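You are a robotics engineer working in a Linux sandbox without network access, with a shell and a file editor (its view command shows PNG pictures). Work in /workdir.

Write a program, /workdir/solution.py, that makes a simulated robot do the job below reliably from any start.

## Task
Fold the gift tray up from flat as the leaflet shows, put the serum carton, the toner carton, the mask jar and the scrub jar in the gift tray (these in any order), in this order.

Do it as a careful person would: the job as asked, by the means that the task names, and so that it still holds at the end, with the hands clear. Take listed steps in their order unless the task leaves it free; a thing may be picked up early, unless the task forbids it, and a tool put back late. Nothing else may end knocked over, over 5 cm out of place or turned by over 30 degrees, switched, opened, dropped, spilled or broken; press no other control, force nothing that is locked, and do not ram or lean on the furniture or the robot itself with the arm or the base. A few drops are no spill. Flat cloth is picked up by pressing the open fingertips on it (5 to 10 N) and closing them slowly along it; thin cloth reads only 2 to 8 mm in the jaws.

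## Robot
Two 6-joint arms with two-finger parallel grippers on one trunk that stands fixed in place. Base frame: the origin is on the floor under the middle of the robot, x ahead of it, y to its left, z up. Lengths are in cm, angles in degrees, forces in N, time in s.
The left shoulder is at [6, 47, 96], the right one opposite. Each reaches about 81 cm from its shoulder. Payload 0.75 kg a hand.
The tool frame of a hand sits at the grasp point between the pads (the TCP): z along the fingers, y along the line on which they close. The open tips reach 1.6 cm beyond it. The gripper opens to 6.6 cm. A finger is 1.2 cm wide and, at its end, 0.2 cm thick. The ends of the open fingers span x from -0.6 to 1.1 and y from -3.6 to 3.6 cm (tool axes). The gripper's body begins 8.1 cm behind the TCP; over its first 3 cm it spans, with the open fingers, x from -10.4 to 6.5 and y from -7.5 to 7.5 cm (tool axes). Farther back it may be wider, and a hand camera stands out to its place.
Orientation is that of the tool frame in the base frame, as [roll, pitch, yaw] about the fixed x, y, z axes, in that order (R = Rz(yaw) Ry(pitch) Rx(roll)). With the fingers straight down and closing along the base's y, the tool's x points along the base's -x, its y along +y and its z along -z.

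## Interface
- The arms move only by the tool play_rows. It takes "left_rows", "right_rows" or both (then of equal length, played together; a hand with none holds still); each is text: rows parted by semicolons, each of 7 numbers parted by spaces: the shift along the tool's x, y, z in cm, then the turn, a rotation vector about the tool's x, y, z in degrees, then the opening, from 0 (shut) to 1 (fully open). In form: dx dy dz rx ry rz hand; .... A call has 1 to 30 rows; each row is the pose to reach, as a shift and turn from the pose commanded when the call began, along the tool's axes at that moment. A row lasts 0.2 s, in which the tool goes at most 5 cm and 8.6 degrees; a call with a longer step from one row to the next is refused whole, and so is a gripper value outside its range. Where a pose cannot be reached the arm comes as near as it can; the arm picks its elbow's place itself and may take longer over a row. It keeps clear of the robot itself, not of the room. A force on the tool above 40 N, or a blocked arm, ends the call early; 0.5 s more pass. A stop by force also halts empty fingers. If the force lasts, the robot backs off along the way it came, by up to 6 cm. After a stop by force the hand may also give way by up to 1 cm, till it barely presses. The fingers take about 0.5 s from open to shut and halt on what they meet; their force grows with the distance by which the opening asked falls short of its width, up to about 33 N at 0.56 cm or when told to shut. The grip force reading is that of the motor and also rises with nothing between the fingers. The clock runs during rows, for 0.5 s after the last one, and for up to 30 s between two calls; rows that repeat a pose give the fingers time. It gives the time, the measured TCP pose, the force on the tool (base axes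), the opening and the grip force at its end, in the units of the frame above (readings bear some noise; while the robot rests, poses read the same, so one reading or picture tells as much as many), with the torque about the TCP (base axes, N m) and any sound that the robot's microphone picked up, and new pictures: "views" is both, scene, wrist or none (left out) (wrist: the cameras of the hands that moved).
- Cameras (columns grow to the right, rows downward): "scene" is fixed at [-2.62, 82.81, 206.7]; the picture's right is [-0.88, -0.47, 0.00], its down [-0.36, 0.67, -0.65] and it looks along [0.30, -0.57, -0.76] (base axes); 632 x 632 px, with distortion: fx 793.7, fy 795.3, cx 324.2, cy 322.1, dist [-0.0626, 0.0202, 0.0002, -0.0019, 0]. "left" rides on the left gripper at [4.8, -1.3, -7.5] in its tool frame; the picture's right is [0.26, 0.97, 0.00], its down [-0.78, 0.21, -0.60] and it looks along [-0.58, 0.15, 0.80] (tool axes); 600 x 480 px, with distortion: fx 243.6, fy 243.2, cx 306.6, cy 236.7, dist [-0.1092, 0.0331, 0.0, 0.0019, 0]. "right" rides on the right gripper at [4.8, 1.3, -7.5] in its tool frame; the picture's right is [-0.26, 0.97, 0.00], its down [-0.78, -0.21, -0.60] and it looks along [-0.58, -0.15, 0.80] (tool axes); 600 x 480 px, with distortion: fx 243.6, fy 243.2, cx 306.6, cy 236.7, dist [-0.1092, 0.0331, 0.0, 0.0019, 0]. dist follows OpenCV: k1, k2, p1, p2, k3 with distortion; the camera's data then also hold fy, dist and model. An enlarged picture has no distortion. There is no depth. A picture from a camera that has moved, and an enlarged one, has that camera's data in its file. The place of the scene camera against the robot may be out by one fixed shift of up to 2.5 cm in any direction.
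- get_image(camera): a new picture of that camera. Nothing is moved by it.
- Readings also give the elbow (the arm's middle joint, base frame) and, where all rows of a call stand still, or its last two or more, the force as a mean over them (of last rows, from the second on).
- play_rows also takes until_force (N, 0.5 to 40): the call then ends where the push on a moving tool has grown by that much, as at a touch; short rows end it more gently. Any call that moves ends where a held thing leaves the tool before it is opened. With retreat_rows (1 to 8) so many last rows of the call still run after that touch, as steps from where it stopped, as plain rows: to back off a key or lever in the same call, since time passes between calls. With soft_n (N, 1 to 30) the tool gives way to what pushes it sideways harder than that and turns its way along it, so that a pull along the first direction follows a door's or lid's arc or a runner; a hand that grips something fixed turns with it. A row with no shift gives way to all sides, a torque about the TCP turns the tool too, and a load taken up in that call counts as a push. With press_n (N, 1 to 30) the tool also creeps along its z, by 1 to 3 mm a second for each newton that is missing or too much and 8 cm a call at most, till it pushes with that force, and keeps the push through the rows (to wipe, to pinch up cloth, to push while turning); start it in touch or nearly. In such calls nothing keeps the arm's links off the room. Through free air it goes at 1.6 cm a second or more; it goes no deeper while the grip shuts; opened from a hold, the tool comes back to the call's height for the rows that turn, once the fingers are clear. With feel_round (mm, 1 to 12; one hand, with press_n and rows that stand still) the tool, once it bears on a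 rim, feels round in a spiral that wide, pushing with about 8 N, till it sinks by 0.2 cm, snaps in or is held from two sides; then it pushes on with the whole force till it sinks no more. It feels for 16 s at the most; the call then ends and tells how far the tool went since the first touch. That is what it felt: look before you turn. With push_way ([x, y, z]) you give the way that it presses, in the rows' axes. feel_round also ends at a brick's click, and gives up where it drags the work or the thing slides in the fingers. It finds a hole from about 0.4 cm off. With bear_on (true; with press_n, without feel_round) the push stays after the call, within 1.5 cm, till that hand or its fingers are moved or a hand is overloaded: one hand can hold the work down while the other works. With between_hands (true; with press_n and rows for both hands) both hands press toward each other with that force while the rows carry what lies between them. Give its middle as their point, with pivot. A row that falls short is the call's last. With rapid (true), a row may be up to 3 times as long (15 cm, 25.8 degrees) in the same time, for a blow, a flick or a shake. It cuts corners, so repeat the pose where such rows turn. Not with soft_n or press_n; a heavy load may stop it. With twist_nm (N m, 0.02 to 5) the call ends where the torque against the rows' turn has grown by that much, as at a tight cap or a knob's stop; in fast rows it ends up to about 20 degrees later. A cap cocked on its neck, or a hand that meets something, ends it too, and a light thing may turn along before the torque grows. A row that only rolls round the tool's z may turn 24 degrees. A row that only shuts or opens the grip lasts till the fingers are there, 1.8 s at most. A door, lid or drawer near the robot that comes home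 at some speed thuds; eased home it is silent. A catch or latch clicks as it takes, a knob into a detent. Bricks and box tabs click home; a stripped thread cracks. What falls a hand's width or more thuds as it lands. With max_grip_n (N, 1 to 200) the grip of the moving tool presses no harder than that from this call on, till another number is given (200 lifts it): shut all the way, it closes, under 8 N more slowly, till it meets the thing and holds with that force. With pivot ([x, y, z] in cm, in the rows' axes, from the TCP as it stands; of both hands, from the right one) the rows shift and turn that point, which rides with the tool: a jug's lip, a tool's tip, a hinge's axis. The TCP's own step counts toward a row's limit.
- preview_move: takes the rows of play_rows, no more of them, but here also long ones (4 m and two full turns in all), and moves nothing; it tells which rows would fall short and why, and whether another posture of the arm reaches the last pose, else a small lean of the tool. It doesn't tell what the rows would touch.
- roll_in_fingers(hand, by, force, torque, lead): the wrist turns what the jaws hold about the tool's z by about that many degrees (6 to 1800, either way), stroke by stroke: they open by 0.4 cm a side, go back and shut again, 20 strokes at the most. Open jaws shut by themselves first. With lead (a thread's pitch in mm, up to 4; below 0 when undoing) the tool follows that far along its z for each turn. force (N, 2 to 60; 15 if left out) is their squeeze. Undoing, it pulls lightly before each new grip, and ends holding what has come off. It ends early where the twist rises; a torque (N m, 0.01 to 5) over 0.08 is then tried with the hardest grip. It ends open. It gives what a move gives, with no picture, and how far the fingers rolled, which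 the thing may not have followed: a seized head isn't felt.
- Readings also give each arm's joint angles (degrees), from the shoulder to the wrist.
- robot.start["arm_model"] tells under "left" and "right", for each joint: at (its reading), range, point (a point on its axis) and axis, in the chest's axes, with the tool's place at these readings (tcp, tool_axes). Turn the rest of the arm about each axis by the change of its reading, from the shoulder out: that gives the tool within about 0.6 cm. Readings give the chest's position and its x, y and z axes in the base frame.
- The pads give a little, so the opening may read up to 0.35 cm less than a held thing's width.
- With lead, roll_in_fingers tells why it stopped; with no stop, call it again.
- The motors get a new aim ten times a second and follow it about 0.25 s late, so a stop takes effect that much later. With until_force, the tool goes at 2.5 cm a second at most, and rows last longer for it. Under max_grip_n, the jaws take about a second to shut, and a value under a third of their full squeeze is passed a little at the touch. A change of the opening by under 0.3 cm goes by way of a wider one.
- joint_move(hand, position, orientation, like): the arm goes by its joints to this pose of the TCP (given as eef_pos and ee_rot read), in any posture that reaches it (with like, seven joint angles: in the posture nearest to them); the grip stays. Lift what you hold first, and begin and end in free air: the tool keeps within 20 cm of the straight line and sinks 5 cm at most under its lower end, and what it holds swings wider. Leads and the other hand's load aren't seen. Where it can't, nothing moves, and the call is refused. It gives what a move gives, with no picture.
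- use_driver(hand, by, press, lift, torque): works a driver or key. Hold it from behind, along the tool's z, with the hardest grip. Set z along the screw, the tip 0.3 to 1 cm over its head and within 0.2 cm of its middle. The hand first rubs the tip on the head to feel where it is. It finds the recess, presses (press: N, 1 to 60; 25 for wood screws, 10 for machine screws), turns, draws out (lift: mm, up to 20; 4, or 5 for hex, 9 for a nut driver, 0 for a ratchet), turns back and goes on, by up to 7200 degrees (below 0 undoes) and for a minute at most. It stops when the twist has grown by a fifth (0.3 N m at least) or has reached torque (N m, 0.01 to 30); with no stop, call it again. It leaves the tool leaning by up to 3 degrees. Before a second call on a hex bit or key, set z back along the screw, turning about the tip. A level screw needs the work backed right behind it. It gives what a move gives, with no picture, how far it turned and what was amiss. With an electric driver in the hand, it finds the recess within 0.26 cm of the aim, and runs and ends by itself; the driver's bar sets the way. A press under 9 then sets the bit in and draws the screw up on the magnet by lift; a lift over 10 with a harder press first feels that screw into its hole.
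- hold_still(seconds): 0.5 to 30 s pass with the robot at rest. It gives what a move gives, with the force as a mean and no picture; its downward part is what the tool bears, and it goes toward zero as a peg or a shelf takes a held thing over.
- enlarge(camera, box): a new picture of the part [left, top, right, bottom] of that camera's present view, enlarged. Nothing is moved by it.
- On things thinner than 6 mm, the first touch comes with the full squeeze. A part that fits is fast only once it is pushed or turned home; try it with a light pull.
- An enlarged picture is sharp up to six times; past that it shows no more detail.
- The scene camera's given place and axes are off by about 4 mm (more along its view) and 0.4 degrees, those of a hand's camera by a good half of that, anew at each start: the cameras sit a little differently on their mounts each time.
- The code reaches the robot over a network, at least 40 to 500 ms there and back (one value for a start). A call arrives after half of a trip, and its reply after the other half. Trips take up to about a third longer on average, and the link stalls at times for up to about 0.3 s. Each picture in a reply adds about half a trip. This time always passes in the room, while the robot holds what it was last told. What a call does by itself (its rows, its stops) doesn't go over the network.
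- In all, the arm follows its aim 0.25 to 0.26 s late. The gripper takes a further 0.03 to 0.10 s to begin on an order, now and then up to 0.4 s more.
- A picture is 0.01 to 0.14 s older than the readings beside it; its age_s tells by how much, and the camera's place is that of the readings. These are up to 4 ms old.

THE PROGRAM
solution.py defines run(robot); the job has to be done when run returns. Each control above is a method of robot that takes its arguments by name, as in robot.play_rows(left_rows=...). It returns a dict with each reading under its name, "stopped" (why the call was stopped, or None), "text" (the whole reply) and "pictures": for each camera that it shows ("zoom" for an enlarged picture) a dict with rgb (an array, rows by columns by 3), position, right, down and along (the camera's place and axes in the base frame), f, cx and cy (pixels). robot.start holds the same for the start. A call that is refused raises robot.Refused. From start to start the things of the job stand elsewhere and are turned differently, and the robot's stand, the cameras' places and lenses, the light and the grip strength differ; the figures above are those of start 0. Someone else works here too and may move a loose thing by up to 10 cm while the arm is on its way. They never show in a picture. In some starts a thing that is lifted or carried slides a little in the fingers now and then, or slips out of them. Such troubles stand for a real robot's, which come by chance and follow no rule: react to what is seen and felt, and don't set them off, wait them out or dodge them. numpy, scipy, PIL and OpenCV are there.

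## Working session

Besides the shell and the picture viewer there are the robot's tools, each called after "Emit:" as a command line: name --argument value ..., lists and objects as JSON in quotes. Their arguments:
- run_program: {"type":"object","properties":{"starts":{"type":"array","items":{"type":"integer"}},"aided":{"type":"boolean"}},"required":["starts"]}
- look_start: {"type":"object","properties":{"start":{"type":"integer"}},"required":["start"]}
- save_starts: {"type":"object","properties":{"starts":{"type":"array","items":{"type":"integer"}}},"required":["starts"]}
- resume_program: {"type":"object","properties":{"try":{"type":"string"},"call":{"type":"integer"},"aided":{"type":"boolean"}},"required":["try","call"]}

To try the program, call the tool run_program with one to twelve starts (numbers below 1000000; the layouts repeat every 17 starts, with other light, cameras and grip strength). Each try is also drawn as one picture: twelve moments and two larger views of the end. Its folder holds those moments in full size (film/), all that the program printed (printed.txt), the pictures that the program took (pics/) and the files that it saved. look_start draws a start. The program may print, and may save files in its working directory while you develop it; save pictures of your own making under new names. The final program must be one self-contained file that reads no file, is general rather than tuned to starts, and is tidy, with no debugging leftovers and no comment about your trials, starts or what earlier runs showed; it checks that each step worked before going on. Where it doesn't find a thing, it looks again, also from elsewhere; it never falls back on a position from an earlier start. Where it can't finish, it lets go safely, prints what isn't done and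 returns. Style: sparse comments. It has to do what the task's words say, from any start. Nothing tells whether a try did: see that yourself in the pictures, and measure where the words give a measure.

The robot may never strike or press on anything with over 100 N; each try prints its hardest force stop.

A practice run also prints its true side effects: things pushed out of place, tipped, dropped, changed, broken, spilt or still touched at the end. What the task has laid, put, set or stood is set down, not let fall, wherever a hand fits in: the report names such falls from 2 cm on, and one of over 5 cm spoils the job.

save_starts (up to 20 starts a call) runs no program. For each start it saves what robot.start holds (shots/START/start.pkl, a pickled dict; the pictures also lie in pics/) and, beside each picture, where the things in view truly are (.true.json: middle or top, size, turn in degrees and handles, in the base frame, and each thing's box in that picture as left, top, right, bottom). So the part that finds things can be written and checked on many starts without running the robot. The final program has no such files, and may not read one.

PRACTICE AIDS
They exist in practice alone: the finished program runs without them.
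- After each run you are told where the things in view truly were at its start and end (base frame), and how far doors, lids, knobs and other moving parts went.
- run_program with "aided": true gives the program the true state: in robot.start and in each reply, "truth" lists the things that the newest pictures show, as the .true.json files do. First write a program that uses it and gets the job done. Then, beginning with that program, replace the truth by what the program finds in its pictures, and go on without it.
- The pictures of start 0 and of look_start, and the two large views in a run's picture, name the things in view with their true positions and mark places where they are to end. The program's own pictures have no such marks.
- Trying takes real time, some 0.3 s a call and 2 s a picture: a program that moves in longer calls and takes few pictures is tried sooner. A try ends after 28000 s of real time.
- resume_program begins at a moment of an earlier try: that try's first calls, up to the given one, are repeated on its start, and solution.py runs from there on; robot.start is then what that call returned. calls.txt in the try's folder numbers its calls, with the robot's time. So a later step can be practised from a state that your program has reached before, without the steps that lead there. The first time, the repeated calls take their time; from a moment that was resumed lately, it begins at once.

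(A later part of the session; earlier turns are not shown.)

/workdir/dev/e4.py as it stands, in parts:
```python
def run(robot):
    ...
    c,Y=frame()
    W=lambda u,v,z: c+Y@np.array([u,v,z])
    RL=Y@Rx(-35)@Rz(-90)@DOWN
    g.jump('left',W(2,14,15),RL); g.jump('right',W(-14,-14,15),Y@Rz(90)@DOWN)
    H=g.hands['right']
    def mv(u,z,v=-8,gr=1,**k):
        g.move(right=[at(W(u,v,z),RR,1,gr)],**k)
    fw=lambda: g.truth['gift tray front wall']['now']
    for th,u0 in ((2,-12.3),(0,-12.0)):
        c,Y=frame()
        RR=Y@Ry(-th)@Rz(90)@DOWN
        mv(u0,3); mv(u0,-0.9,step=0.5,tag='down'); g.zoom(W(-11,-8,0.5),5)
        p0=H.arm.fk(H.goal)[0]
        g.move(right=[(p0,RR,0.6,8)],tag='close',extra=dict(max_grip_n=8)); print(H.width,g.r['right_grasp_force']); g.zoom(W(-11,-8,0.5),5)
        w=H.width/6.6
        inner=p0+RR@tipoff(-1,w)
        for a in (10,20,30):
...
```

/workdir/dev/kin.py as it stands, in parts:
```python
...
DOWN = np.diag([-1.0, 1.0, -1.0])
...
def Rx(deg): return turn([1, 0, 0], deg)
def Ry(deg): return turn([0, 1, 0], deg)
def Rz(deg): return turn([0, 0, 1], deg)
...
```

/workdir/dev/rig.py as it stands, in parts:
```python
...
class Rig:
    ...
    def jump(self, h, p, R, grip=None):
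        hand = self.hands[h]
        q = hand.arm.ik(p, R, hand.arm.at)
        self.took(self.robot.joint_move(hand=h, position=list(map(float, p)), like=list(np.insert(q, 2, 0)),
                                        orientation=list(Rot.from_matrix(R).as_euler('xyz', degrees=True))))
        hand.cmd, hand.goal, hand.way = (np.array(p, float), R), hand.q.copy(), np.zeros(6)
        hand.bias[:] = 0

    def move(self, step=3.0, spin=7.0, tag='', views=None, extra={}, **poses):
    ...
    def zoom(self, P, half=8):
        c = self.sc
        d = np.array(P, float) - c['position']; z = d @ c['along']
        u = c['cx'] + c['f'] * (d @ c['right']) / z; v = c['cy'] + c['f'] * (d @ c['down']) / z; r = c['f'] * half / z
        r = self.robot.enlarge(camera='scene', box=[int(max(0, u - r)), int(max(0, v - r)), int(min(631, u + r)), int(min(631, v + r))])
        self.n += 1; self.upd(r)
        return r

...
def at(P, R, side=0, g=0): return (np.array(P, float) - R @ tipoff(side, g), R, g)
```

Emit:
run_program --starts '[1]' --aided true

```text
start 1: the program crashed; ended at 96 s after 20 calls; force stops 0; side effects: gift tray is still touched; picture: runs/013_start1/film.png
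truly, at the start (base frame, cm): gift tray middle [45.1, 3.4, 74.9], turned -89.0 degrees; serum carton middle [58.5, 36.5, 76.5], turned -46.0 degrees; gift tray inside top [45.5, 3.4, 75.1], turned -89.0 degrees; toner carton middle [59.5, -27.9, 76.5], turned -76.0 degrees; mask jar middle [46.7, 41.1, 76.4], turned -160.0 degrees; scrub jar middle [34.1, -22.1, 76.8], turned 171.0 degrees; gift tray left inner wall middle [44.7, 24.3, 74.9], turned to -0.0 degrees (shut 90.0, open 0.0); gift tray left wall top middle [44.8, 21.5, 74.9], turned to -0.0 degrees (shut 90.0, open 0.0); gift tray left outer wall middle [44.8, 18.6, 74.9], turned to 0.0 degrees (shut 90.0, open 0.0); gift tray left front ear middle [35.2, 18.7, 74.9], turned to 0.0 degrees (shut 90.0, open 0.0); gift tray left back ear middle [54.4, 19.0, 74.9], turned to 0.0 degrees (shut 90.0, open 0.0); gift tray right front ear middle [35.8, -12.2, 74.9], turned to 0.0 degrees (shut 90.0, open 0.0); gift tray front wall middle [35.4, 3.2, 74.9], turned to 0.0 degrees (shut 90.0, open 0.0); blue work board middle [47.1, 3.5, 74.4], turned -89.0 degrees; gift tray right outer wall middle [45.3, -11.7, 74.9], turned to 0.0 degrees (shut 90.0, open 0.0); gift tray back wall middle [54.8, 3.6, 74.9], turned to -0.0 degrees (shut 90.0, open 0.0)
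truly, at the end (base frame, cm): gift tray middle [45.5, 3.8, 74.9], turned -90.0 degrees; serum carton middle [58.6, 36.5, 76.5], turned -46.0 degrees; gift tray inside top [45.9, 3.9, 75.1], turned -90.0 degrees; toner carton middle [59.6, -27.8, 76.5], turned -76.0 degrees; mask jar middle [46.8, 41.2, 76.4], turned -159.0 degrees; scrub jar middle [34.2, -22.0, 76.8], turned 171.0 degrees; gift tray right front ear middle [36.0, -11.6, 75.0], turned to 0.5 degrees (shut 90.0, open 0.0); gift tray front wall middle [35.8, 3.8, 74.9], turned to 0.0 degrees (shut 90.0, open 0.0); gift tray right outer wall middle [45.6, -11.3, 75.0], turned to 0.0 degrees (shut 90.0, open 0.0); blue work board middle [47.1, 3.5, 74.4], turned -89.0 degrees; gift tray right wall top middle [45.6, -14.2, 75.0], turned to -0.0 degrees (shut 90.0, open 0.0); gift tray left outer wall middle [45.4, 19.0, 75.0], turned to 0.1 degrees (shut 90.0, open 0.0); gift tray left wall top middle [45.4, 21.9, 75.0], turned to 0.0 degrees (shut 90.0, open 0.0); gift tray right inner wall middle [45.6, -17.0, 75.0], turned to -0.0 degrees (shut 90.0, open 0.0); gift tray left inner wall middle [45.4, 24.7, 75.0], turned to 0.0 degrees (shut 90.0, open 0.0); gift tray left back ear middle [55.0, 19.3, 75.0], turned to -0.0 degrees (shut 90.0, open 0.0)
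truly, parts that move: gift tray left inner wall turns from 90 (shut) to 0 (open) degrees: -0 at the start, -0 to -0 on the way, 0 at the end; gift tray left wall top turns from 90 (shut) to 0 (open) degrees: -0 at the start, -0 to -0 on the way, 0 at the end; gift tray left outer wall turns from 90 (shut) to 0 (open) degrees: 0 at the start, 0 to 0.1 on the way, 0.1 at the end; gift tray left front ear turns from 90 (shut) to 0 (open) degrees: 0 at the start, 0 to 0 on the way, 0 at the end; gift tray left back ear turns from 90 (shut) to 0 (open) degrees: 0 at the start, 0 to 0 on the way, -0 at the end; gift tray right front ear turns from 90 (shut) to 0 (open) degrees: 0 at the start, 0 to 0.5 on the way, 0.5 at the end; gift tray front wall turns from 90 (shut) to 0 (open) degrees: 0 at the start, -0.1 to 11.8 on the way, 0 at the end; gift tray right outer wall turns from 90 (shut) to 0 (open) degrees: 0 at the start, 0 to 0 on the way, 0 at the end
[4] down r p[36.24 -4.5  76.59] e[0.06 0.01 0.98] F[-4.9 -5.1 18.3] q5=57  T[45.1, 3.4, 74.9] -89.0
[6] close r p[36.26 -4.42 76.57] e[0.08 0.09 0.96] F[-5.3 -7.7 16.4] q5=57  T[45.1, 3.5, 74.9] -89.0
6.48 6.7
[8] rot10 r p[36.58 -4.37 77.13] e[0.09 0.13 0.97] F[-9.2 -9.9 13.9] q5=68 fw=12 T[45.1, 3.5, 74.9] -89.0
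6.44 5.7
[9] rot20 r p[37.74 -4.41 77.33] e[0.86 0.09 0.68] F[-2.7 -5.6  7.2] q5=81  T[45.1, 3.5, 74.9] -89.0
4.0 0.5
[10] rot30 r p[38.05 -4.47 77.61] e[0.69 0.02 0.55] F[-4.4 -5.7  6. ] q5=95  T[45.1, 3.5, 74.9] -89.0
4.01 0.4
[12] open r p[37.19 -4.29 78.23] e[-0.12  0.2   1.14] F[-8.4 -7.2  4.1] q5=97  T[45.1, 3.5, 74.9] -89.0
[13] up r p[34.28 -4.44 81.42] e[-0.2   0.1  -0.09] F[ 5.1  6.7 -2.4] q5=62  T[45.1, 3.5, 74.9] -89.0
[15] down r p[36.86 -4.67 76.72] e[ 0.32 -0.27  1.22] F[ -6.7 -11.   19.1] q5=60  T[45.1, 3.5, 75.0] -89.0
[17] close r p[36.7  -4.15 76.73] e[0.16 0.25 1.23] F[-3.6 -4.3 16. ] q5=60  T[45.5, 3.8, 75.0] -90.0
5.36 4.7
[19] rot10 r p[37.45 -4.1  77.08] e[0.6  0.3  1.14] F[-3.6 -3.7 14.7] q5=71  T[45.5, 3.9, 74.9] -90.0
4.33 0.0
[20] rot20 r p[37.85 -4.13 77.37] e[0.61 0.26 1.05] F[-1.6 -1.6  8.3] q5=83  T[45.5, 3.8, 74.9] -90.0
4.07 0.0
Traceback (most recent call last):
  File "solution.py", line 211, in run
    g.move(right=[(inner-R2@tipoff(-1,w),R2,0.6,2)],tag=f'rot{a}'); print(H.width,g.r['right_grasp_force'])
    ~~~~~~^^^^^^^^^^^^^^^^^^^^^^^^^^^^^^^^^^^^^^^^^^^^^^^^^^^^^^^^
  File "solution.py", line 148, in move
    paths = {h: self.hands[h].plan(w, step, spin) for h, w in poses.items() if w}
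                ~~~~~~~~~~~~~~~~~~^^^^^^^^^^^^^^^
  File "solution.py", line 103, in plan
    raise RuntimeError(f'the {self.name} hand cannot reach {np.round(p2, 1)} {q}')
RuntimeError: the right hand cannot reach [37.7 -4.4 76.6] [ 45.75  71.5   29.89  20.92 100.24 -45.53]
```

```bash
cd /workdir; d=$(ls -d runs/* | tail -1); ./mont 300 6 $d/pics/*zoom.png
```

```text
(no output)
```

View /tmp/m.png

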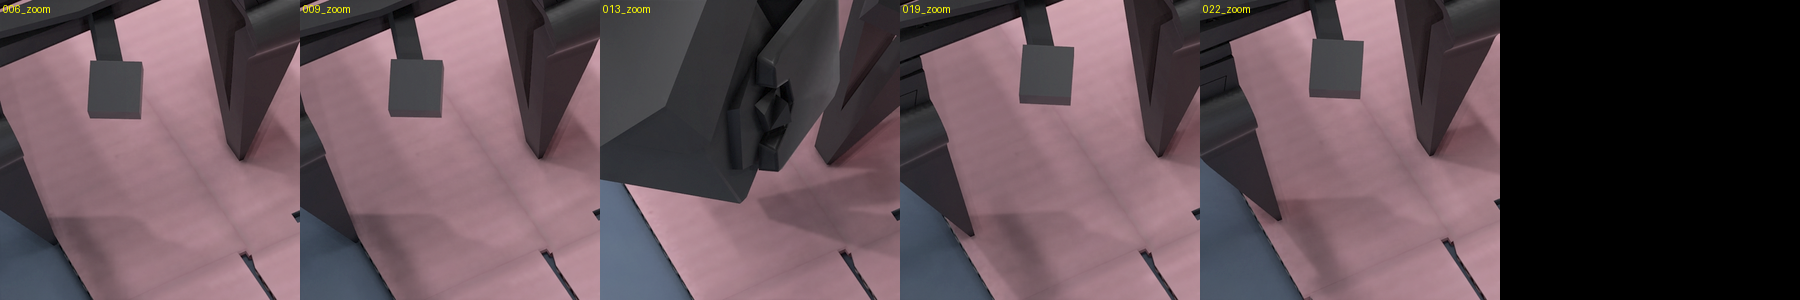

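```bash
cd /workdir; sed -i 's/for th,u0 in ((2,-12.3),(0,-12.0)):/for th,u0 in ():/' dev/e4.py; ./mk dev/kin.py dev/rig.py dev/e4.py
```

```text
(no output)
```

Emit:
run_program --starts '[1]' --aided true

```text
start 1: the program ran to its end; ended at 33 s after 26 calls; force stops 0; side effects: gift tray is still touched; picture: runs/014_start1/film.png
truly, at the start (base frame, cm): gift tray middle [45.1, 3.4, 74.9], turned -89.0 degrees; serum carton middle [58.5, 36.5, 76.5], turned -46.0 degrees; gift tray inside top [45.5, 3.4, 75.1], turned -89.0 degrees; toner carton middle [59.5, -27.9, 76.5], turned -76.0 degrees; mask jar middle [46.7, 41.1, 76.4], turned -160.0 degrees; scrub jar middle [34.1, -22.1, 76.8], turned 171.0 degrees; gift tray left inner wall middle [44.7, 24.3, 74.9], turned to -0.0 degrees (shut 90.0, open 0.0); gift tray left wall top middle [44.8, 21.5, 74.9], turned to -0.0 degrees (shut 90.0, open 0.0); gift tray left outer wall middle [44.8, 18.6, 74.9], turned to 0.0 degrees (shut 90.0, open 0.0); gift tray left front ear middle [35.2, 18.7, 74.9], turned to 0.0 degrees (shut 90.0, open 0.0); gift tray left back ear middle [54.4, 19.0, 74.9], turned to 0.0 degrees (shut 90.0, open 0.0); gift tray right front ear middle [35.8, -12.2, 74.9], turned to 0.0 degrees (shut 90.0, open 0.0); gift tray front wall middle [35.4, 3.2, 74.9], turned to 0.0 degrees (shut 90.0, open 0.0); blue work board middle [47.1, 3.5, 74.4], turned -89.0 degrees; gift tray right outer wall middle [45.3, -11.7, 74.9], turned to 0.0 degrees (shut 90.0, open 0.0); gift tray back wall middle [54.8, 3.6, 74.9], turned to -0.0 degrees (shut 90.0, open 0.0)
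truly, at the end (base frame, cm): gift tray middle [45.6, 3.2, 74.9], turned -88.0 degrees; serum carton middle [58.5, 36.4, 76.5], turned -46.0 degrees; gift tray inside top [46.0, 3.3, 75.1], turned -88.0 degrees; toner carton middle [59.6, -28.0, 76.5], turned -76.0 degrees; mask jar middle [46.7, 41.0, 76.4], turned -160.0 degrees; scrub jar middle [34.2, -22.1, 76.8], turned 171.0 degrees; blue work board middle [47.1, 3.4, 74.4], turned -89.0 degrees; gift tray front wall middle [35.9, 2.9, 75.0], turned to 0.2 degrees (shut 90.0, open 0.0); gift tray right front ear middle [36.5, -12.5, 75.0], turned to 0.0 degrees (shut 90.0, open 0.0); gift tray back wall middle [55.3, 3.5, 75.0], turned to 0.1 degrees (shut 90.0, open 0.0); gift tray right outer wall middle [46.0, -11.9, 75.0], turned to 0.1 degrees (shut 90.0, open 0.0); gift tray left outer wall middle [45.1, 18.4, 75.0], turned to 0.1 degrees (shut 90.0, open 0.0); gift tray right wall top middle [46.1, -14.8, 75.0], turned to -0.0 degrees (shut 90.0, open 0.0); gift tray left wall top middle [45.0, 21.3, 75.0], turned to -0.0 degrees (shut 90.0, open 0.0); gift tray left back ear middle [54.7, 19.0, 75.0], turned to 0.0 degrees (shut 90.0, open 0.0); gift tray left front ear middle [35.5, 18.4, 75.0], turned to 0.0 degrees (shut 90.0, open 0.0)
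truly, parts that move: gift tray left inner wall turns from 90 (shut) to 0 (open) degrees: -0 at the start, -0 to -0 on the way, -0 at the end; gift tray left wall top turns from 90 (shut) to 0 (open) degrees: -0 at the start, -0 to -0 on the way, -0 at the end; gift tray left outer wall turns from 90 (shut) to 0 (open) degrees: 0 at the start, 0 to 0.1 on the way, 0.1 at the end; gift tray left front ear turns from 90 (shut) to 0 (open) degrees: 0 at the start, 0 to 0 on the way, 0 at the end; gift tray left back ear turns from 90 (shut) to 0 (open) degrees: 0 at the start, 0 to 0 on the way, 0 at the end; gift tray right front ear turns from 90 (shut) to 0 (open) degrees: 0 at the start, 0 to 0 on the way, 0 at the end; gift tray front wall turns from 90 (shut) to 0 (open) degrees: 0 at the start, 0 to 0.7 on the way, 0.2 at the end; gift tray right outer wall turns from 90 (shut) to 0 (open) degrees: 0 at the start, 0 to 0.1 on the way, 0.1 at the end
[9] push4 r p[36.33 -3.51 76.56] e[-2.08  0.46 -0.1 ] F[-16.3 -14.3   9.9] q5=61  T[45.2, 3.3, 74.9] -89.0
[11] up r p[39.05 -4.22 78.98] e[ 0.14 -0.26 -0.18] F[-0.4 -0.2 -3. ] q5=63 fw=1 T[45.5, 3.3, 74.9] -88.0
[13] in r p[40.27 -3.95 79.06] e[-0.14 -0.02 -0.1 ] F[-4.9 -6.6  1.3] q5=64 fw=1 T[45.5, 3.3, 74.9] -88.0
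[15] out r p[34.43 -3.17 78.78] e[-0.47  0.36  0.12] F[ 4.9  7.4 -3.6] q5=59 fw=1 T[45.5, 3.3, 74.9] -88.0
[20] push0 r p[38.78 -4.   76.74] e[-0.28  0.18  0.04] F[-6.3 -6.5  3.3] q5=64  T[45.5, 3.3, 74.9] -88.0
[22] up r p[39.46 -4.17 79.06] e[-0.1  -0.01 -0.14] F[-0.1  0.5 -2.7] q5=68  T[45.6, 3.3, 74.9] -88.0
[24] in r p[40.91 -4.07 79.03] e[-0.15  0.04 -0.17] F[-6.  -7.   1.1] q5=70  T[45.6, 3.2, 74.9] -88.0
[26] out r p[35.26 -3.58 78.72] e[-0.28  0.22  0.02] F[ 5.1  7.4 -2. ] q5=62  T[45.6, 3.2, 74.9] -88.0
```

```bash
cd /workdir; d=$(ls -d runs/* | tail -1); head -n -18 $d/printed.txt; ./mont 300 6 $d/pics/*zoom.png
```

```text
(no output)
```

View /tmp/m.png

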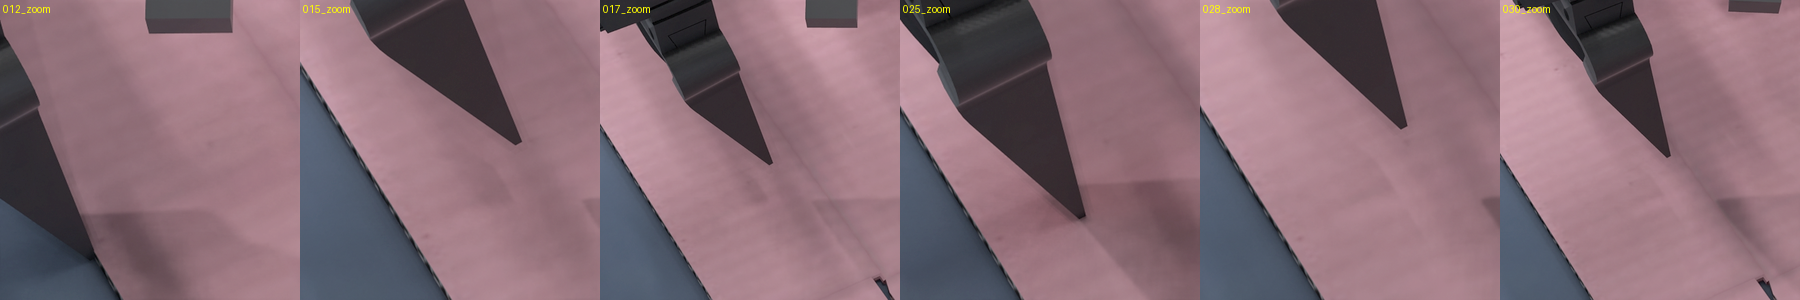

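```bash
cd /workdir; cat > dev/e4.py <<'E'
def run(robot):
    g=Rig(robot)
    def frame():
        T=g.truth['gift tray']; return np.array([*T['centre'][:2],74.8]),Rz(T['yaw']+90)
    c,Y=frame()
    W=lambda u,v,z: c+Y@np.array([u,v,z])
    RL=Y@Rx(-35)@Rz(-90)@DOWN
    g.jump('left',W(2,14,15),RL); g.jump('right',W(-14,-14,15),Y@Rz(90)@DOWN)
    H=g.hands['right']
    def mv(u,z,v=-7,gr=0,**k):
        g.move(right=[at(W(u,v,z),RR,1,gr)],**k)
    g.move(left=[at(W(0,2,2),RL)]); g.move(left=[at(W(0,2,-0.3),RL)],step=0.5,tag='press')
    g.move(left=[at(W(-3.5,2,-0.3),RL)],step=0.5,tag='drag')
    g.move(left=[at(W(-7,2,-0.3),RL)],step=0.5,tag='drag')
    g.move(left=[at(W(-6,2,2),RL)],step=0.5,tag='rel')
    c,Y=frame()
    g.move(left=[at(W(1,2,2),RL)]); g.move(left=[at(W(1,2,-1),RL)],step=0.5,tag='press')
    RR=Y@Ry(-20)@Rz(90)@DOWN
    mv(-13.7,2); mv(-13.7,-0.6,step=0.5,tag='low'); g.zoom(W(-12,-5,1),8); mv(-11.3,-0.6,step=1,tag='under'); g.zoom(W(-12,-5,1),8)
    mv(-11,0.8,step=0.5,tag='up')
    for a in (30,45,60,75,90,105,120,135,150):
        b=np.radians(a)
        h=min(2.8,4*np.sin(b))
        mv(-7.15-h/np.tan(b)-0.3,h,step=1,tag=f'fold{a}')
        if a%45==0: g.zoom(W(-8,-5,1),10)
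        mv(-11.8,0.3,step=1,tag='back')
    robot.hold_still(seconds=10); mv(-11.8,0.3,tag='later')
    robot.hold_still(seconds=30); mv(-11.8,0.3,tag='later')
E
./mk dev/kin.py dev/rig.py dev/e4.py
```

```text
(no output)
```

Emit:
run_program --starts '[1]' --aided true

```text
start 1: the program ran to its end; ended at 101 s after 40 calls; force stops 0; side effects: gift tray is still touched; picture: runs/015_start1/film.png
truly, at the start (base frame, cm): gift tray middle [45.1, 3.4, 74.9], turned -89.0 degrees; serum carton middle [58.5, 36.5, 76.5], turned -46.0 degrees; gift tray inside top [45.5, 3.4, 75.1], turned -89.0 degrees; toner carton middle [59.5, -27.9, 76.5], turned -76.0 degrees; mask jar middle [46.7, 41.1, 76.4], turned -160.0 degrees; scrub jar middle [34.1, -22.1, 76.8], turned 171.0 degrees; gift tray left inner wall middle [44.7, 24.3, 74.9], turned to -0.0 degrees (shut 90.0, open 0.0); gift tray left wall top middle [44.8, 21.5, 74.9], turned to -0.0 degrees (shut 90.0, open 0.0); gift tray left outer wall middle [44.8, 18.6, 74.9], turned to 0.0 degrees (shut 90.0, open 0.0); gift tray left front ear middle [35.2, 18.7, 74.9], turned to 0.0 degrees (shut 90.0, open 0.0); gift tray left back ear middle [54.4, 19.0, 74.9], turned to 0.0 degrees (shut 90.0, open 0.0); gift tray right front ear middle [35.8, -12.2, 74.9], turned to 0.0 degrees (shut 90.0, open 0.0); gift tray front wall middle [35.4, 3.2, 74.9], turned to 0.0 degrees (shut 90.0, open 0.0); blue work board middle [47.1, 3.5, 74.4], turned -89.0 degrees; gift tray right outer wall middle [45.3, -11.7, 74.9], turned to 0.0 degrees (shut 90.0, open 0.0); gift tray back wall middle [54.8, 3.6, 74.9], turned to -0.0 degrees (shut 90.0, open 0.0)
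truly, at the end (base frame, cm): gift tray middle [44.2, 3.1, 74.9], turned -88.0 degrees; serum carton middle [58.6, 36.4, 76.5], turned -46.0 degrees; gift tray inside top [44.6, 3.1, 75.1], turned -88.0 degrees; toner carton middle [59.6, -28.0, 76.5], turned -76.0 degrees; mask jar middle [46.8, 41.0, 76.4], turned -159.0 degrees; scrub jar middle [34.2, -22.2, 76.8], turned 171.0 degrees; blue work board middle [47.2, 3.4, 74.4], turned -89.0 degrees; gift tray front wall middle [34.5, 2.7, 74.9], turned to 0.0 degrees (shut 90.0, open 0.0); gift tray back wall middle [53.9, 3.5, 75.0], turned to 0.1 degrees (shut 90.0, open 0.0); gift tray right front ear middle [35.3, -12.8, 75.0], turned to 0.1 degrees (shut 90.0, open 0.0); gift tray left outer wall middle [43.6, 18.2, 74.9], turned to 0.0 degrees (shut 90.0, open 0.0); gift tray left back ear middle [53.2, 18.9, 75.0], turned to 0.0 degrees (shut 90.0, open 0.0); gift tray left wall top middle [43.5, 21.1, 75.0], turned to -0.0 degrees (shut 90.0, open 0.0); gift tray right outer wall middle [44.9, -12.1, 75.0], turned to 0.1 degrees (shut 90.0, open 0.0); gift tray left front ear middle [34.0, 18.1, 75.0], turned to 0.0 degrees (shut 90.0, open 0.0); gift tray right wall top middle [45.0, -15.0, 75.0], turned to -0.0 degrees (shut 90.0, open 0.0)
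truly, parts that move: gift tray left inner wall turns from 90 (shut) to 0 (open) degrees: -0 at the start, -0 to -0 on the way, -0 at the end; gift tray left wall top turns from 90 (shut) to 0 (open) degrees: -0 at the start, -0 to -0 on the way, -0 at the end; gift tray left outer wall turns from 90 (shut) to 0 (open) degrees: 0 at the start, 0 to 0 on the way, 0 at the end; gift tray left front ear turns from 90 (shut) to 0 (open) degrees: 0 at the start, 0 to 0 on the way, 0 at the end; gift tray left back ear turns from 90 (shut) to 0 (open) degrees: 0 at the start, 0 to 0 on the way, 0 at the end; gift tray right front ear turns from 90 (shut) to 0 (open) degrees: 0 at the start, 0 to 0.1 on the way, 0.1 at the end; gift tray front wall turns from 90 (shut) to 0 (open) degrees: 0 at the start, 0 to 0.1 on the way, 0 at the end; gift tray right outer wall turns from 90 (shut) to 0 (open) degrees: 0 at the start, 0 to 0.1 on the way, 0.1 at the end
[9] press l p[45.15  5.74 76.95] e[ 0.53 -0.41  1.7 ] F[-10.9  12.3  21.4] q5=37  T[43.8, 3.4, 74.9] -88.0
[11] low r p[29.68 -3.81 76.31] e[-0.02  0.03  0.61] F[ -4.3 -11.1  12.7] q5=44  T[43.8, 3.4, 74.9] -88.0
[13] under r p[30.4  -3.14 76.33] e[-1.7   0.62  0.63] F[-14.6 -12.9  17.6] q5=44  T[43.8, 3.3, 74.9] -88.0
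[15] up r p[32.45 -3.83 77.08] e[ 0.06 -0.08 -0.02] F[-0.1 -0.8 -3.5] q5=44  T[44.0, 3.3, 74.9] -88.0
[16] fold30 r p[32.55 -3.75 78.21] e[ 0.07 -0.   -0.09] F[-0.2 -0.1 -3.4] q5=46  T[44.0, 3.3, 74.9] -88.0
[17] back r p[31.63 -3.74 76.66] e[0.03 0.04 0.06] F[1.  0.1 2.6] q5=44  T[44.0, 3.3, 74.9] -88.0
[18] fold45 r p[33.02 -3.71 79.06] e[-0.12  0.01 -0.04] F[-0.2 -0.8 -3.2] q5=47  T[44.0, 3.3, 74.9] -88.0
[20] back r p[31.58 -3.85 76.64] e[-0.02 -0.07  0.04] F[0.3 1.7 2.1] q5=44  T[44.0, 3.2, 74.9] -88.0
[21] fold60 r p[34.22 -3.86 79.  ] e[-0.11 -0.18 -0.1 ] F[-0.3  1.3 -4. ] q5=47  T[44.1, 3.2, 74.9] -88.0
[22] back r p[31.71 -3.74 76.64] e[0.11 0.04 0.04] F[1.5 0.1 2.9] q5=44  T[44.1, 3.2, 74.9] -88.0
[23] fold75 r p[35.07 -3.73 79.12] e[-0.12 -0.08  0.02] F[-0.7 -0.7 -2.4] q5=48  T[44.1, 3.2, 74.9] -88.0
[24] back r p[31.56 -3.78 76.66] e[-0.04 -0.    0.06] F[0.8 0.7 1.8] q5=44  T[44.1, 3.2, 74.9] -88.0
[25] fold90 r p[35.83 -3.77 78.88] e[-0.11 -0.15 -0.22] F[-4.  -6.4  1.2] q5=48  T[44.1, 3.2, 74.9] -88.0
[27] back r p[31.63 -3.76 76.65] e[0.03 0.02 0.05] F[2.1 3.4 0.2] q5=44  T[44.1, 3.2, 74.9] -88.0
[28] fold105 r p[36.6  -3.8  79.07] e[-0.09 -0.2  -0.03] F[-3.4 -6.1  2.1] q5=48  T[44.1, 3.2, 74.9] -88.0
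[29] back r p[31.97 -3.78 76.63] e[ 0.37 -0.    0.03] F[ 3.6  6.8 -2.1] q5=44  T[44.1, 3.2, 74.9] -88.0
[30] fold120 r p[37.55 -3.91 79.13] e[-0.01 -0.34  0.03] F[-4.1 -6.2  1.4] q5=48  T[44.1, 3.2, 74.9] -88.0
[31] back r p[31.84 -3.81 76.63] e[ 0.24 -0.03  0.03] F[ 4.1  5.6 -2.5] q5=44  T[44.1, 3.2, 74.9] -88.0
[32] fold135 r p[38.59 -3.66 79.01] e[-0.15 -0.13 -0.09] F[-4.5 -6.   1.9] q5=49  T[44.1, 3.2, 74.9] -88.0
[34] back r p[31.7  -3.76 76.67] e[0.1  0.02 0.07] F[ 2.7  6.2 -3.6] q5=44  T[44.1, 3.2, 74.9] -88.0
[35] fold150 r p[39.5  -3.71 78.09] e[ 0.09 -0.21 -0.21] F[-4.  -6.2  2.4] q5=49  T[44.1, 3.2, 74.9] -88.0
[36] back r p[31.66 -3.75 76.6 ] e[ 0.06  0.03 -0.  ] F[ 3.3  6.8 -3.2] q5=44  T[44.1, 3.1, 74.9] -88.0
[37] later r p[31.55 -3.74 76.71] e[-0.05  0.04  0.11] F[ 1.6  4.7 -2.3] q5=44  T[44.2, 3.1, 74.9] -88.0
[38] later r p[31.46 -3.66 76.99] e[-0.14  0.12  0.39] F[ 0.5  1.1 -1.2] q5=44  T[44.2, 3.1, 74.9] -88.0
```

```bash
cd /workdir; d=$(ls -d runs/* | tail -1); head -n -24 $d/printed.txt; ./mont 300 6 $d/pics/*zoom.png
```

```text
[4] press l p[45.29  5.75 76.96] e[ 0.24 -0.36  1.01] F[-6.6  8.2 14. ] q5=37  T[45.1, 3.4, 74.9] -89.0
[5] drag l p[43.02  6.43 77.01] e[1.47 0.38 1.06] F[ 8.  -1.6  2.4] q5=32  T[44.6, 3.5, 74.9] -89.0
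[6] drag l p[39.48  6.34 77.  ] e[1.43 0.35 1.05] F[ 7.2 -1.5  2.8] q5=28  T[43.8, 3.4, 74.9] -88.0
[7] rel l p[38.99  5.86 78.15] e[-0.06 -0.15 -0.1 ] F[-0.6  0.7 -4.2] q5=31  T[43.7, 3.4, 74.9] -88.0
```

View /tmp/m.png

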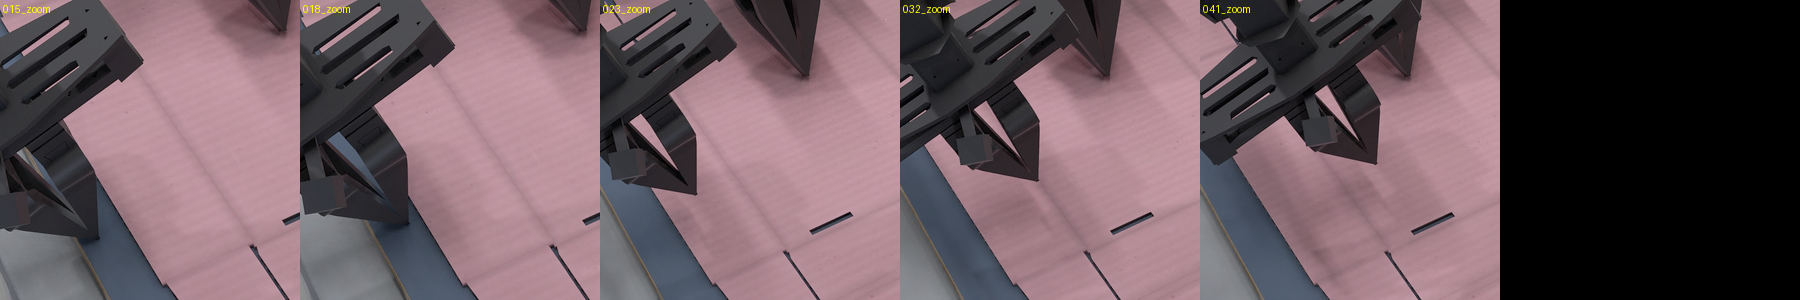

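```bash
cd /workdir; ls; ls dev runs; cat dev/kin.py dev/rig.py; cat dev/e4.py
```

```text
dev
mk
mont
pics
runs
shots
solution.py
start0
dev:
arm.py
e1.py
e2.py
e3.py
e4.py
kin.py
lib0.py
rig.py

runs:
002_start16
003_start1
004_start1
005_start1
005_start7
006_start7
007_start1
008_start1
008_start7
009_start1
010_start1
011_start1
012_start1
013_start1
014_start1
015_start1
import numpy as np, pickle
from scipy.spatial.transform import Rotation as Rot
np.set_printoptions(precision=2, suppress=True, linewidth=200)
HANDS = ('left', 'right')
JOINTS = [0, 1, 3, 4, 5, 6]
DOWN = np.diag([-1.0, 1.0, -1.0])


def turn(axis, deg):
    x, y, z = np.asarray(axis, float) / np.linalg.norm(axis)
    K = np.array([[0, -z, y], [z, 0, -x], [-y, x, 0]])
    a = np.radians(deg)
    return np.eye(3) + np.sin(a) * K + (1 - np.cos(a)) * K @ K


def Rx(deg): return turn([1, 0, 0], deg)
def Ry(deg): return turn([0, 1, 0], deg)
def Rz(deg): return turn([0, 0, 1], deg)
def rotvec(R): return Rot.from_matrix(R).as_rotvec()


class Arm:
    def __init__(self, model, chest):
        self.at = np.array(model['at'])[JOINTS]
        self.range = np.array(model['range'])[JOINTS]
        self.axis = np.array(model['axis'])[JOINTS]
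        self.axis /= np.linalg.norm(self.axis, axis=1)[:, None]
        self.point = np.array(model['point'])[JOINTS] + chest
        self.tcp = np.array(model['tcp']) + chest
        self.tool = Rot.from_matrix(np.array(model['tool_axes']).T).as_matrix()

    def chain(self, q):
        R, t, axes, points = np.eye(3), np.zeros(3), [], []
        for a, p, d in zip(self.axis, self.point, q - self.at):
            a, p = R @ a, R @ p + t
            axes.append(a)
            points.append(p)
            Q = turn(a, d)
            R, t = Q @ R, Q @ (t - p) + p
        return R @ self.tcp + t, R @ self.tool, np.array(axes), np.array(points)

    def fk(self, q):
        return self.chain(q)[:2]

    def jac(self, q):
        x, _, axes, points = self.chain(q)
        return np.vstack([np.cross(axes, x - points).T, axes.T])

    def ik(self, p, R, q):
        q = np.array(q, float)
        scale = np.array([1, 1, 1, 20, 20, 20.0])
        for _ in range(40):
            x, M, axes, points = self.chain(q)
            e = np.r_[p - x, rotvec(R @ M.T)] * scale
            if np.abs(e).max() < 0.003:
                return q
            J = np.vstack([np.cross(axes, x - points).T, axes.T]) * scale[:, None]
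            d = np.degrees(np.linalg.solve(J.T @ J + 0.05 * np.eye(6), J.T @ e))
            q += d * min(1, 25 / np.abs(d).max())
        return None


def slack(arm, q, way):
    """Joint aim minus joint reading while the joints move in the given directions."""
    x, _, axes, points = arm.chain(q)
    g = np.einsum('ij,ij->i', np.cross(x - points, [0, 0, -1]), axes) / 50
    gw = np.cross(points[4] - points[1], [0, 0, -1]) @ axes[1] / 50
    load = 0.35 * g[1] + 0.65 * gw
    middle = np.array([0, 0.1 - 1.28 * load, -0.5, 0.04 - 1.2 * g[3], -1.2 * g[4], 0])
    half = np.array([0.22, 0.75 * load, 0.42, 0.12, 0.1, 0.22])
    return middle + half * way


class Hand:
    def __init__(self, name, start):
        self.name = name
        self.arm = Arm(start['arm_model'][name], np.array(start['chest position']))
        self.way = np.zeros(6)
        self.bias = np.zeros(6)
        self.grip = min(1.0, start[name + '_width'] / 6.6)
        self.read(start)
        self.goal = self.q.copy()
        self.cmd = self.arm.fk(self.q + slack(self.arm, self.q, self.way))

    def read(self, r):
        n = self.name
        self.p = np.array(r[n + '_eef_pos'], float)
        self.R = Rot.from_euler('xyz', r[n + '_ee_rot'], degrees=True).as_matrix()
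        self.q = np.array(r[n + '_joint angles'])[JOINTS]
        self.force = np.array(r[n + '_contact_force'], float)
        self.width = r[n + '_width']

    def plan(self, poses, step, spin):
        p, R = self.arm.fk(self.goal)
        q, grip, out = self.goal, self.grip, []
        for pose in poses:
            p2, R2, grip2 = pose[:3]
            d = rotvec(R.T @ R2)
            n = int(np.ceil(max(np.linalg.norm(p2 - p) / step, np.degrees(np.linalg.norm(d)) / spin, 1e-3, *pose[3:])))
            for f in np.arange(1, n + 1) / n:
                q = self.arm.ik(p + (p2 - p) * f, R @ Rot.from_rotvec(d * f).as_matrix(), q)
                if q is None or (q < self.arm.range[:, 0] + 2).any() or (q > self.arm.range[:, 1] - 2).any():
                    raise RuntimeError(f'the {self.name} hand cannot reach {np.round(p2, 1)} {q}')
                out.append((q, grip + (grip2 - grip) * f))
            p, R, grip = p2, R2, grip2
        return out

    def rows(self, path):
        p0, R0 = self.cmd
        rows = []
        for q, self.grip in path:
            self.way = np.clip(self.way + (q - self.goal) / 0.08, -1, 1)
            self.goal = q
            p, R = self.cmd = self.arm.fk(q + slack(self.arm, q, self.way) + self.bias)
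            rows.append(' '.join('%.3f' % x for x in [*(R0.T @ (p - p0)), *np.degrees(rotvec(R0.T @ R)), self.grip]))
        return ';'.join(rows)


class Rig:
    def __init__(self, robot):
        self.robot = robot
        self.r = robot.start
        self.hands = {h: Hand(h, robot.start) for h in HANDS}
        self.n = 0
        self.truth = {}
        self.upd(self.r)
        self.sc = robot.start['pictures'].get('scene')

    def upd(self, r):
        for t in r.get('truth') or []: self.truth[t['name']] = t

    def took(self, r):
        self.r = r
        self.n += 1
        self.upd(r)
        for hand in self.hands.values():
            hand.read(r)

    def jump(self, h, p, R, grip=None):
        hand = self.hands[h]
        q = hand.arm.ik(p, R, hand.arm.at)
        self.took(self.robot.joint_move(hand=h, position=list(map(float, p)), like=list(np.insert(q, 2, 0)),
                                        orientation=list(Rot.from_matrix(R).as_euler('xyz', degrees=True))))
        hand.cmd, hand.goal, hand.way = (np.array(p, float), R), hand.q.copy(), np.zeros(6)
        hand.bias[:] = 0

    def move(self, step=3.0, spin=7.0, tag='', views=None, extra={}, **poses):
        paths = {h: self.hands[h].plan(w, step, spin) for h, w in poses.items() if w}
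        n = max(map(len, paths.values()))
        for path in paths.values():
            path += path[-1:] * (n - len(path))
        for i in range(0, n, 30):
            rows = {h + '_rows': self.hands[h].rows(path[i:i + 30]) for h, path in paths.items()}
            if views and i + 30 >= n: rows['views'] = views
            self.took(self.robot.play_rows(**rows, **extra))
            if self.r['stopped'] or 'out of reach' in self.r['text']:
                print('STOP', self.r['stopped'], self.r['text'].split('\n')[-1])
                for h in paths:
                    hand = self.hands[h]
                    hand.goal, hand.way = hand.q.copy(), np.zeros(6)
                    hand.cmd = (hand.p, hand.R) if 'measured one' in self.r['text'] else hand.arm.fk(hand.q + slack(hand.arm, hand.q, hand.way))
                break
        for h in paths if tag else []:
            hand = self.hands[h]
            print(f'[{self.n}] {tag} {h[0]} p{hand.p} e{hand.p - hand.arm.fk(hand.goal)[0]} F{hand.force} q5={hand.q[4]:.0f}', self.ang())
        for l in self.r['text'].split('\n'):
            if 'sound' in l or 'heard' in l: print('   ', l)

    def ang(self):
        if not self.truth: return ''
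        T = self.truth['gift tray']
        return ' '.join(f"{''.join(w[0] for w in n.split()[2:])}={t['now']:.0f}" for n, t in sorted(self.truth.items()) if abs(t.get('now', 0)) > 0.5) + f" T{T['centre']} {T['yaw']}"

    def zoom(self, P, half=8):
        c = self.sc
        d = np.array(P, float) - c['position']; z = d @ c['along']
        u = c['cx'] + c['f'] * (d @ c['right']) / z; v = c['cy'] + c['f'] * (d @ c['down']) / z; r = c['f'] * half / z
        r = self.robot.enlarge(camera='scene', box=[int(max(0, u - r)), int(max(0, v - r)), int(min(631, u + r)), int(min(631, v + r))])
        self.n += 1; self.upd(r)
        return r

    def pic(self, cam):
        r = self.robot.get_image(camera=cam); self.n += 1; self.upd(r)
        return r


def tipoff(side, g): return np.array([0.25, side * 3.3 * g, 1.6])
def at(P, R, side=0, g=0): return (np.array(P, float) - R @ tipoff(side, g), R, g)
def run(robot):
    g=Rig(robot)
    def frame():
        T=g.truth['gift tray']; return np.array([*T['centre'][:2],74.8]),Rz(T['yaw']+90)
    c,Y=frame()
    W=lambda u,v,z: c+Y@np.array([u,v,z])
    RL=Y@Rx(-35)@Rz(-90)@DOWN
    g.jump('left',W(2,14,15),RL); g.jump('right',W(-14,-14,15),Y@Rz(90)@DOWN)
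    H=g.hands['right']
    def mv(u,z,v=-7,gr=0,**k):
        g.move(right=[at(W(u,v,z),RR,1,gr)],**k)
    g.move(left=[at(W(0,2,2),RL)]); g.move(left=[at(W(0,2,-0.3),RL)],step=0.5,tag='press')
    g.move(left=[at(W(-3.5,2,-0.3),RL)],step=0.5,tag='drag')
    g.move(left=[at(W(-7,2,-0.3),RL)],step=0.5,tag='drag')
    g.move(left=[at(W(-6,2,2),RL)],step=0.5,tag='rel')
    c,Y=frame()
    g.move(left=[at(W(1,2,2),RL)]); g.move(left=[at(W(1,2,-1),RL)],step=0.5,tag='press')
    RR=Y@Ry(-20)@Rz(90)@DOWN
    mv(-13.7,2); mv(-13.7,-0.6,step=0.5,tag='low'); g.zoom(W(-12,-5,1),8); mv(-11.3,-0.6,step=1,tag='under'); g.zoom(W(-12,-5,1),8)
    mv(-11,0.8,step=0.5,tag='up')
    for a in (30,45,60,75,90,105,120,135,150):
        b=np.radians(a)
        h=min(2.8,4*np.sin(b))
        mv(-7.15-h/np.tan(b)-0.3,h,step=1,tag=f'fold{a}')
        if a%45==0: g.zoom(W(-8,-5,1),10)
        mv(-11.8,0.3,step=1,tag='back')
    robot.hold_still(seconds=10); mv(-11.8,0.3,tag='later')
    robot.hold_still(seconds=30); mv(-11.8,0.3,tag='later')
```

View /workdir/start0/pics/000_scene.png

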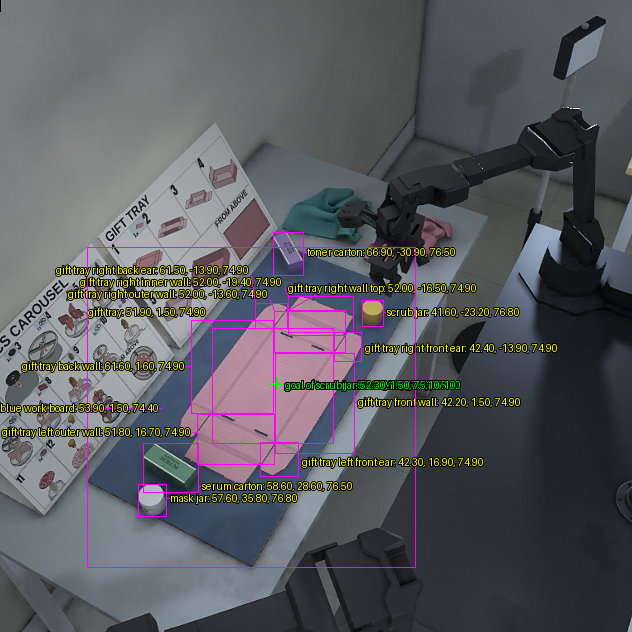

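```bash
cd /workdir; cat > dev/e5.py <<'EOF'
def run(robot):
    g=Rig(robot)
    def frame():
        T=g.truth['gift tray']; return np.array([*T['centre'][:2],74.8]),Rz(T['yaw']+90)
    c,Y=frame()
    W=lambda u,v,z: c+Y@np.array([u,v,z])
    RA=lambda th: Y@Ry(th)@Rz(90)@DOWN
    RB=Y@Rx(-15)@Ry(-40)@Rz(-90)@DOWN
    g.jump('left',W(-14,16,15),RB); g.jump('right',W(-9,-9,12),RA(-2))
    A=lambda z,th=-2,gr=1,u=-5.7: (at(W(u,-9,z),RA(th),-1,1)[0],RA(th),gr)
    B=lambda u,z,R=RB: at(W(u,10,z),R,0,0)
    g.move(right=[A(2)],left=[B(-13,2)])
    g.move(right=[A(-0.7)],left=[B(-13,0.1)],step=0.6,tag='down')
    g.move(right=[A(-0.7,gr=0.85)+(2,)],extra=dict(max_grip_n=8),tag='pinch')
    print(g.hands['right'].width)
    g.move(right=[A(-0.7,9,gr=0.85)+(4,)],left=[B(-13,0.1)+(4,),B(-11.3,0.1)+(2,)],tag='lift')
    g.zoom(W(-10,0,1),14)
    g.move(right=[A(0.5,9,gr=1),A(3,9,gr=1)],extra=dict(max_grip_n=200),tag='off')
    RH=Y@Rx(35)@Rz(90)@DOWN
    g.move(right=[at(W(-3,-9,6),RH),at(W(0,-6,2),RH)],tag='mv'); g.move(right=[at(W(0,-6,-0.5),RH)],step=0.6,tag='press')
    g.move(left=[B(-11,1.0)],step=0.5,tag='up')
    for a in (30,45,60,75,90,105,120,135,150,165):
        b=np.radians(a)
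        h=min(2.8,4*np.sin(b))
        g.move(left=[B(-7.15-h/np.tan(b)-0.3,h)],step=1,tag=f'fold{a}')
        if a%45==0: g.zoom(W(-8,0,1),14)
        g.move(left=[B(-11.3,0.6)],step=1,tag='back')
    robot.hold_still(seconds=10); g.move(left=[B(-11.3,0.6)],tag='later')
    robot.hold_still(seconds=30); g.move(left=[B(-11.3,0.6)],tag='later')
EOF
./mk dev/kin.py dev/rig.py dev/e5.py
```

```text
(no output)
```

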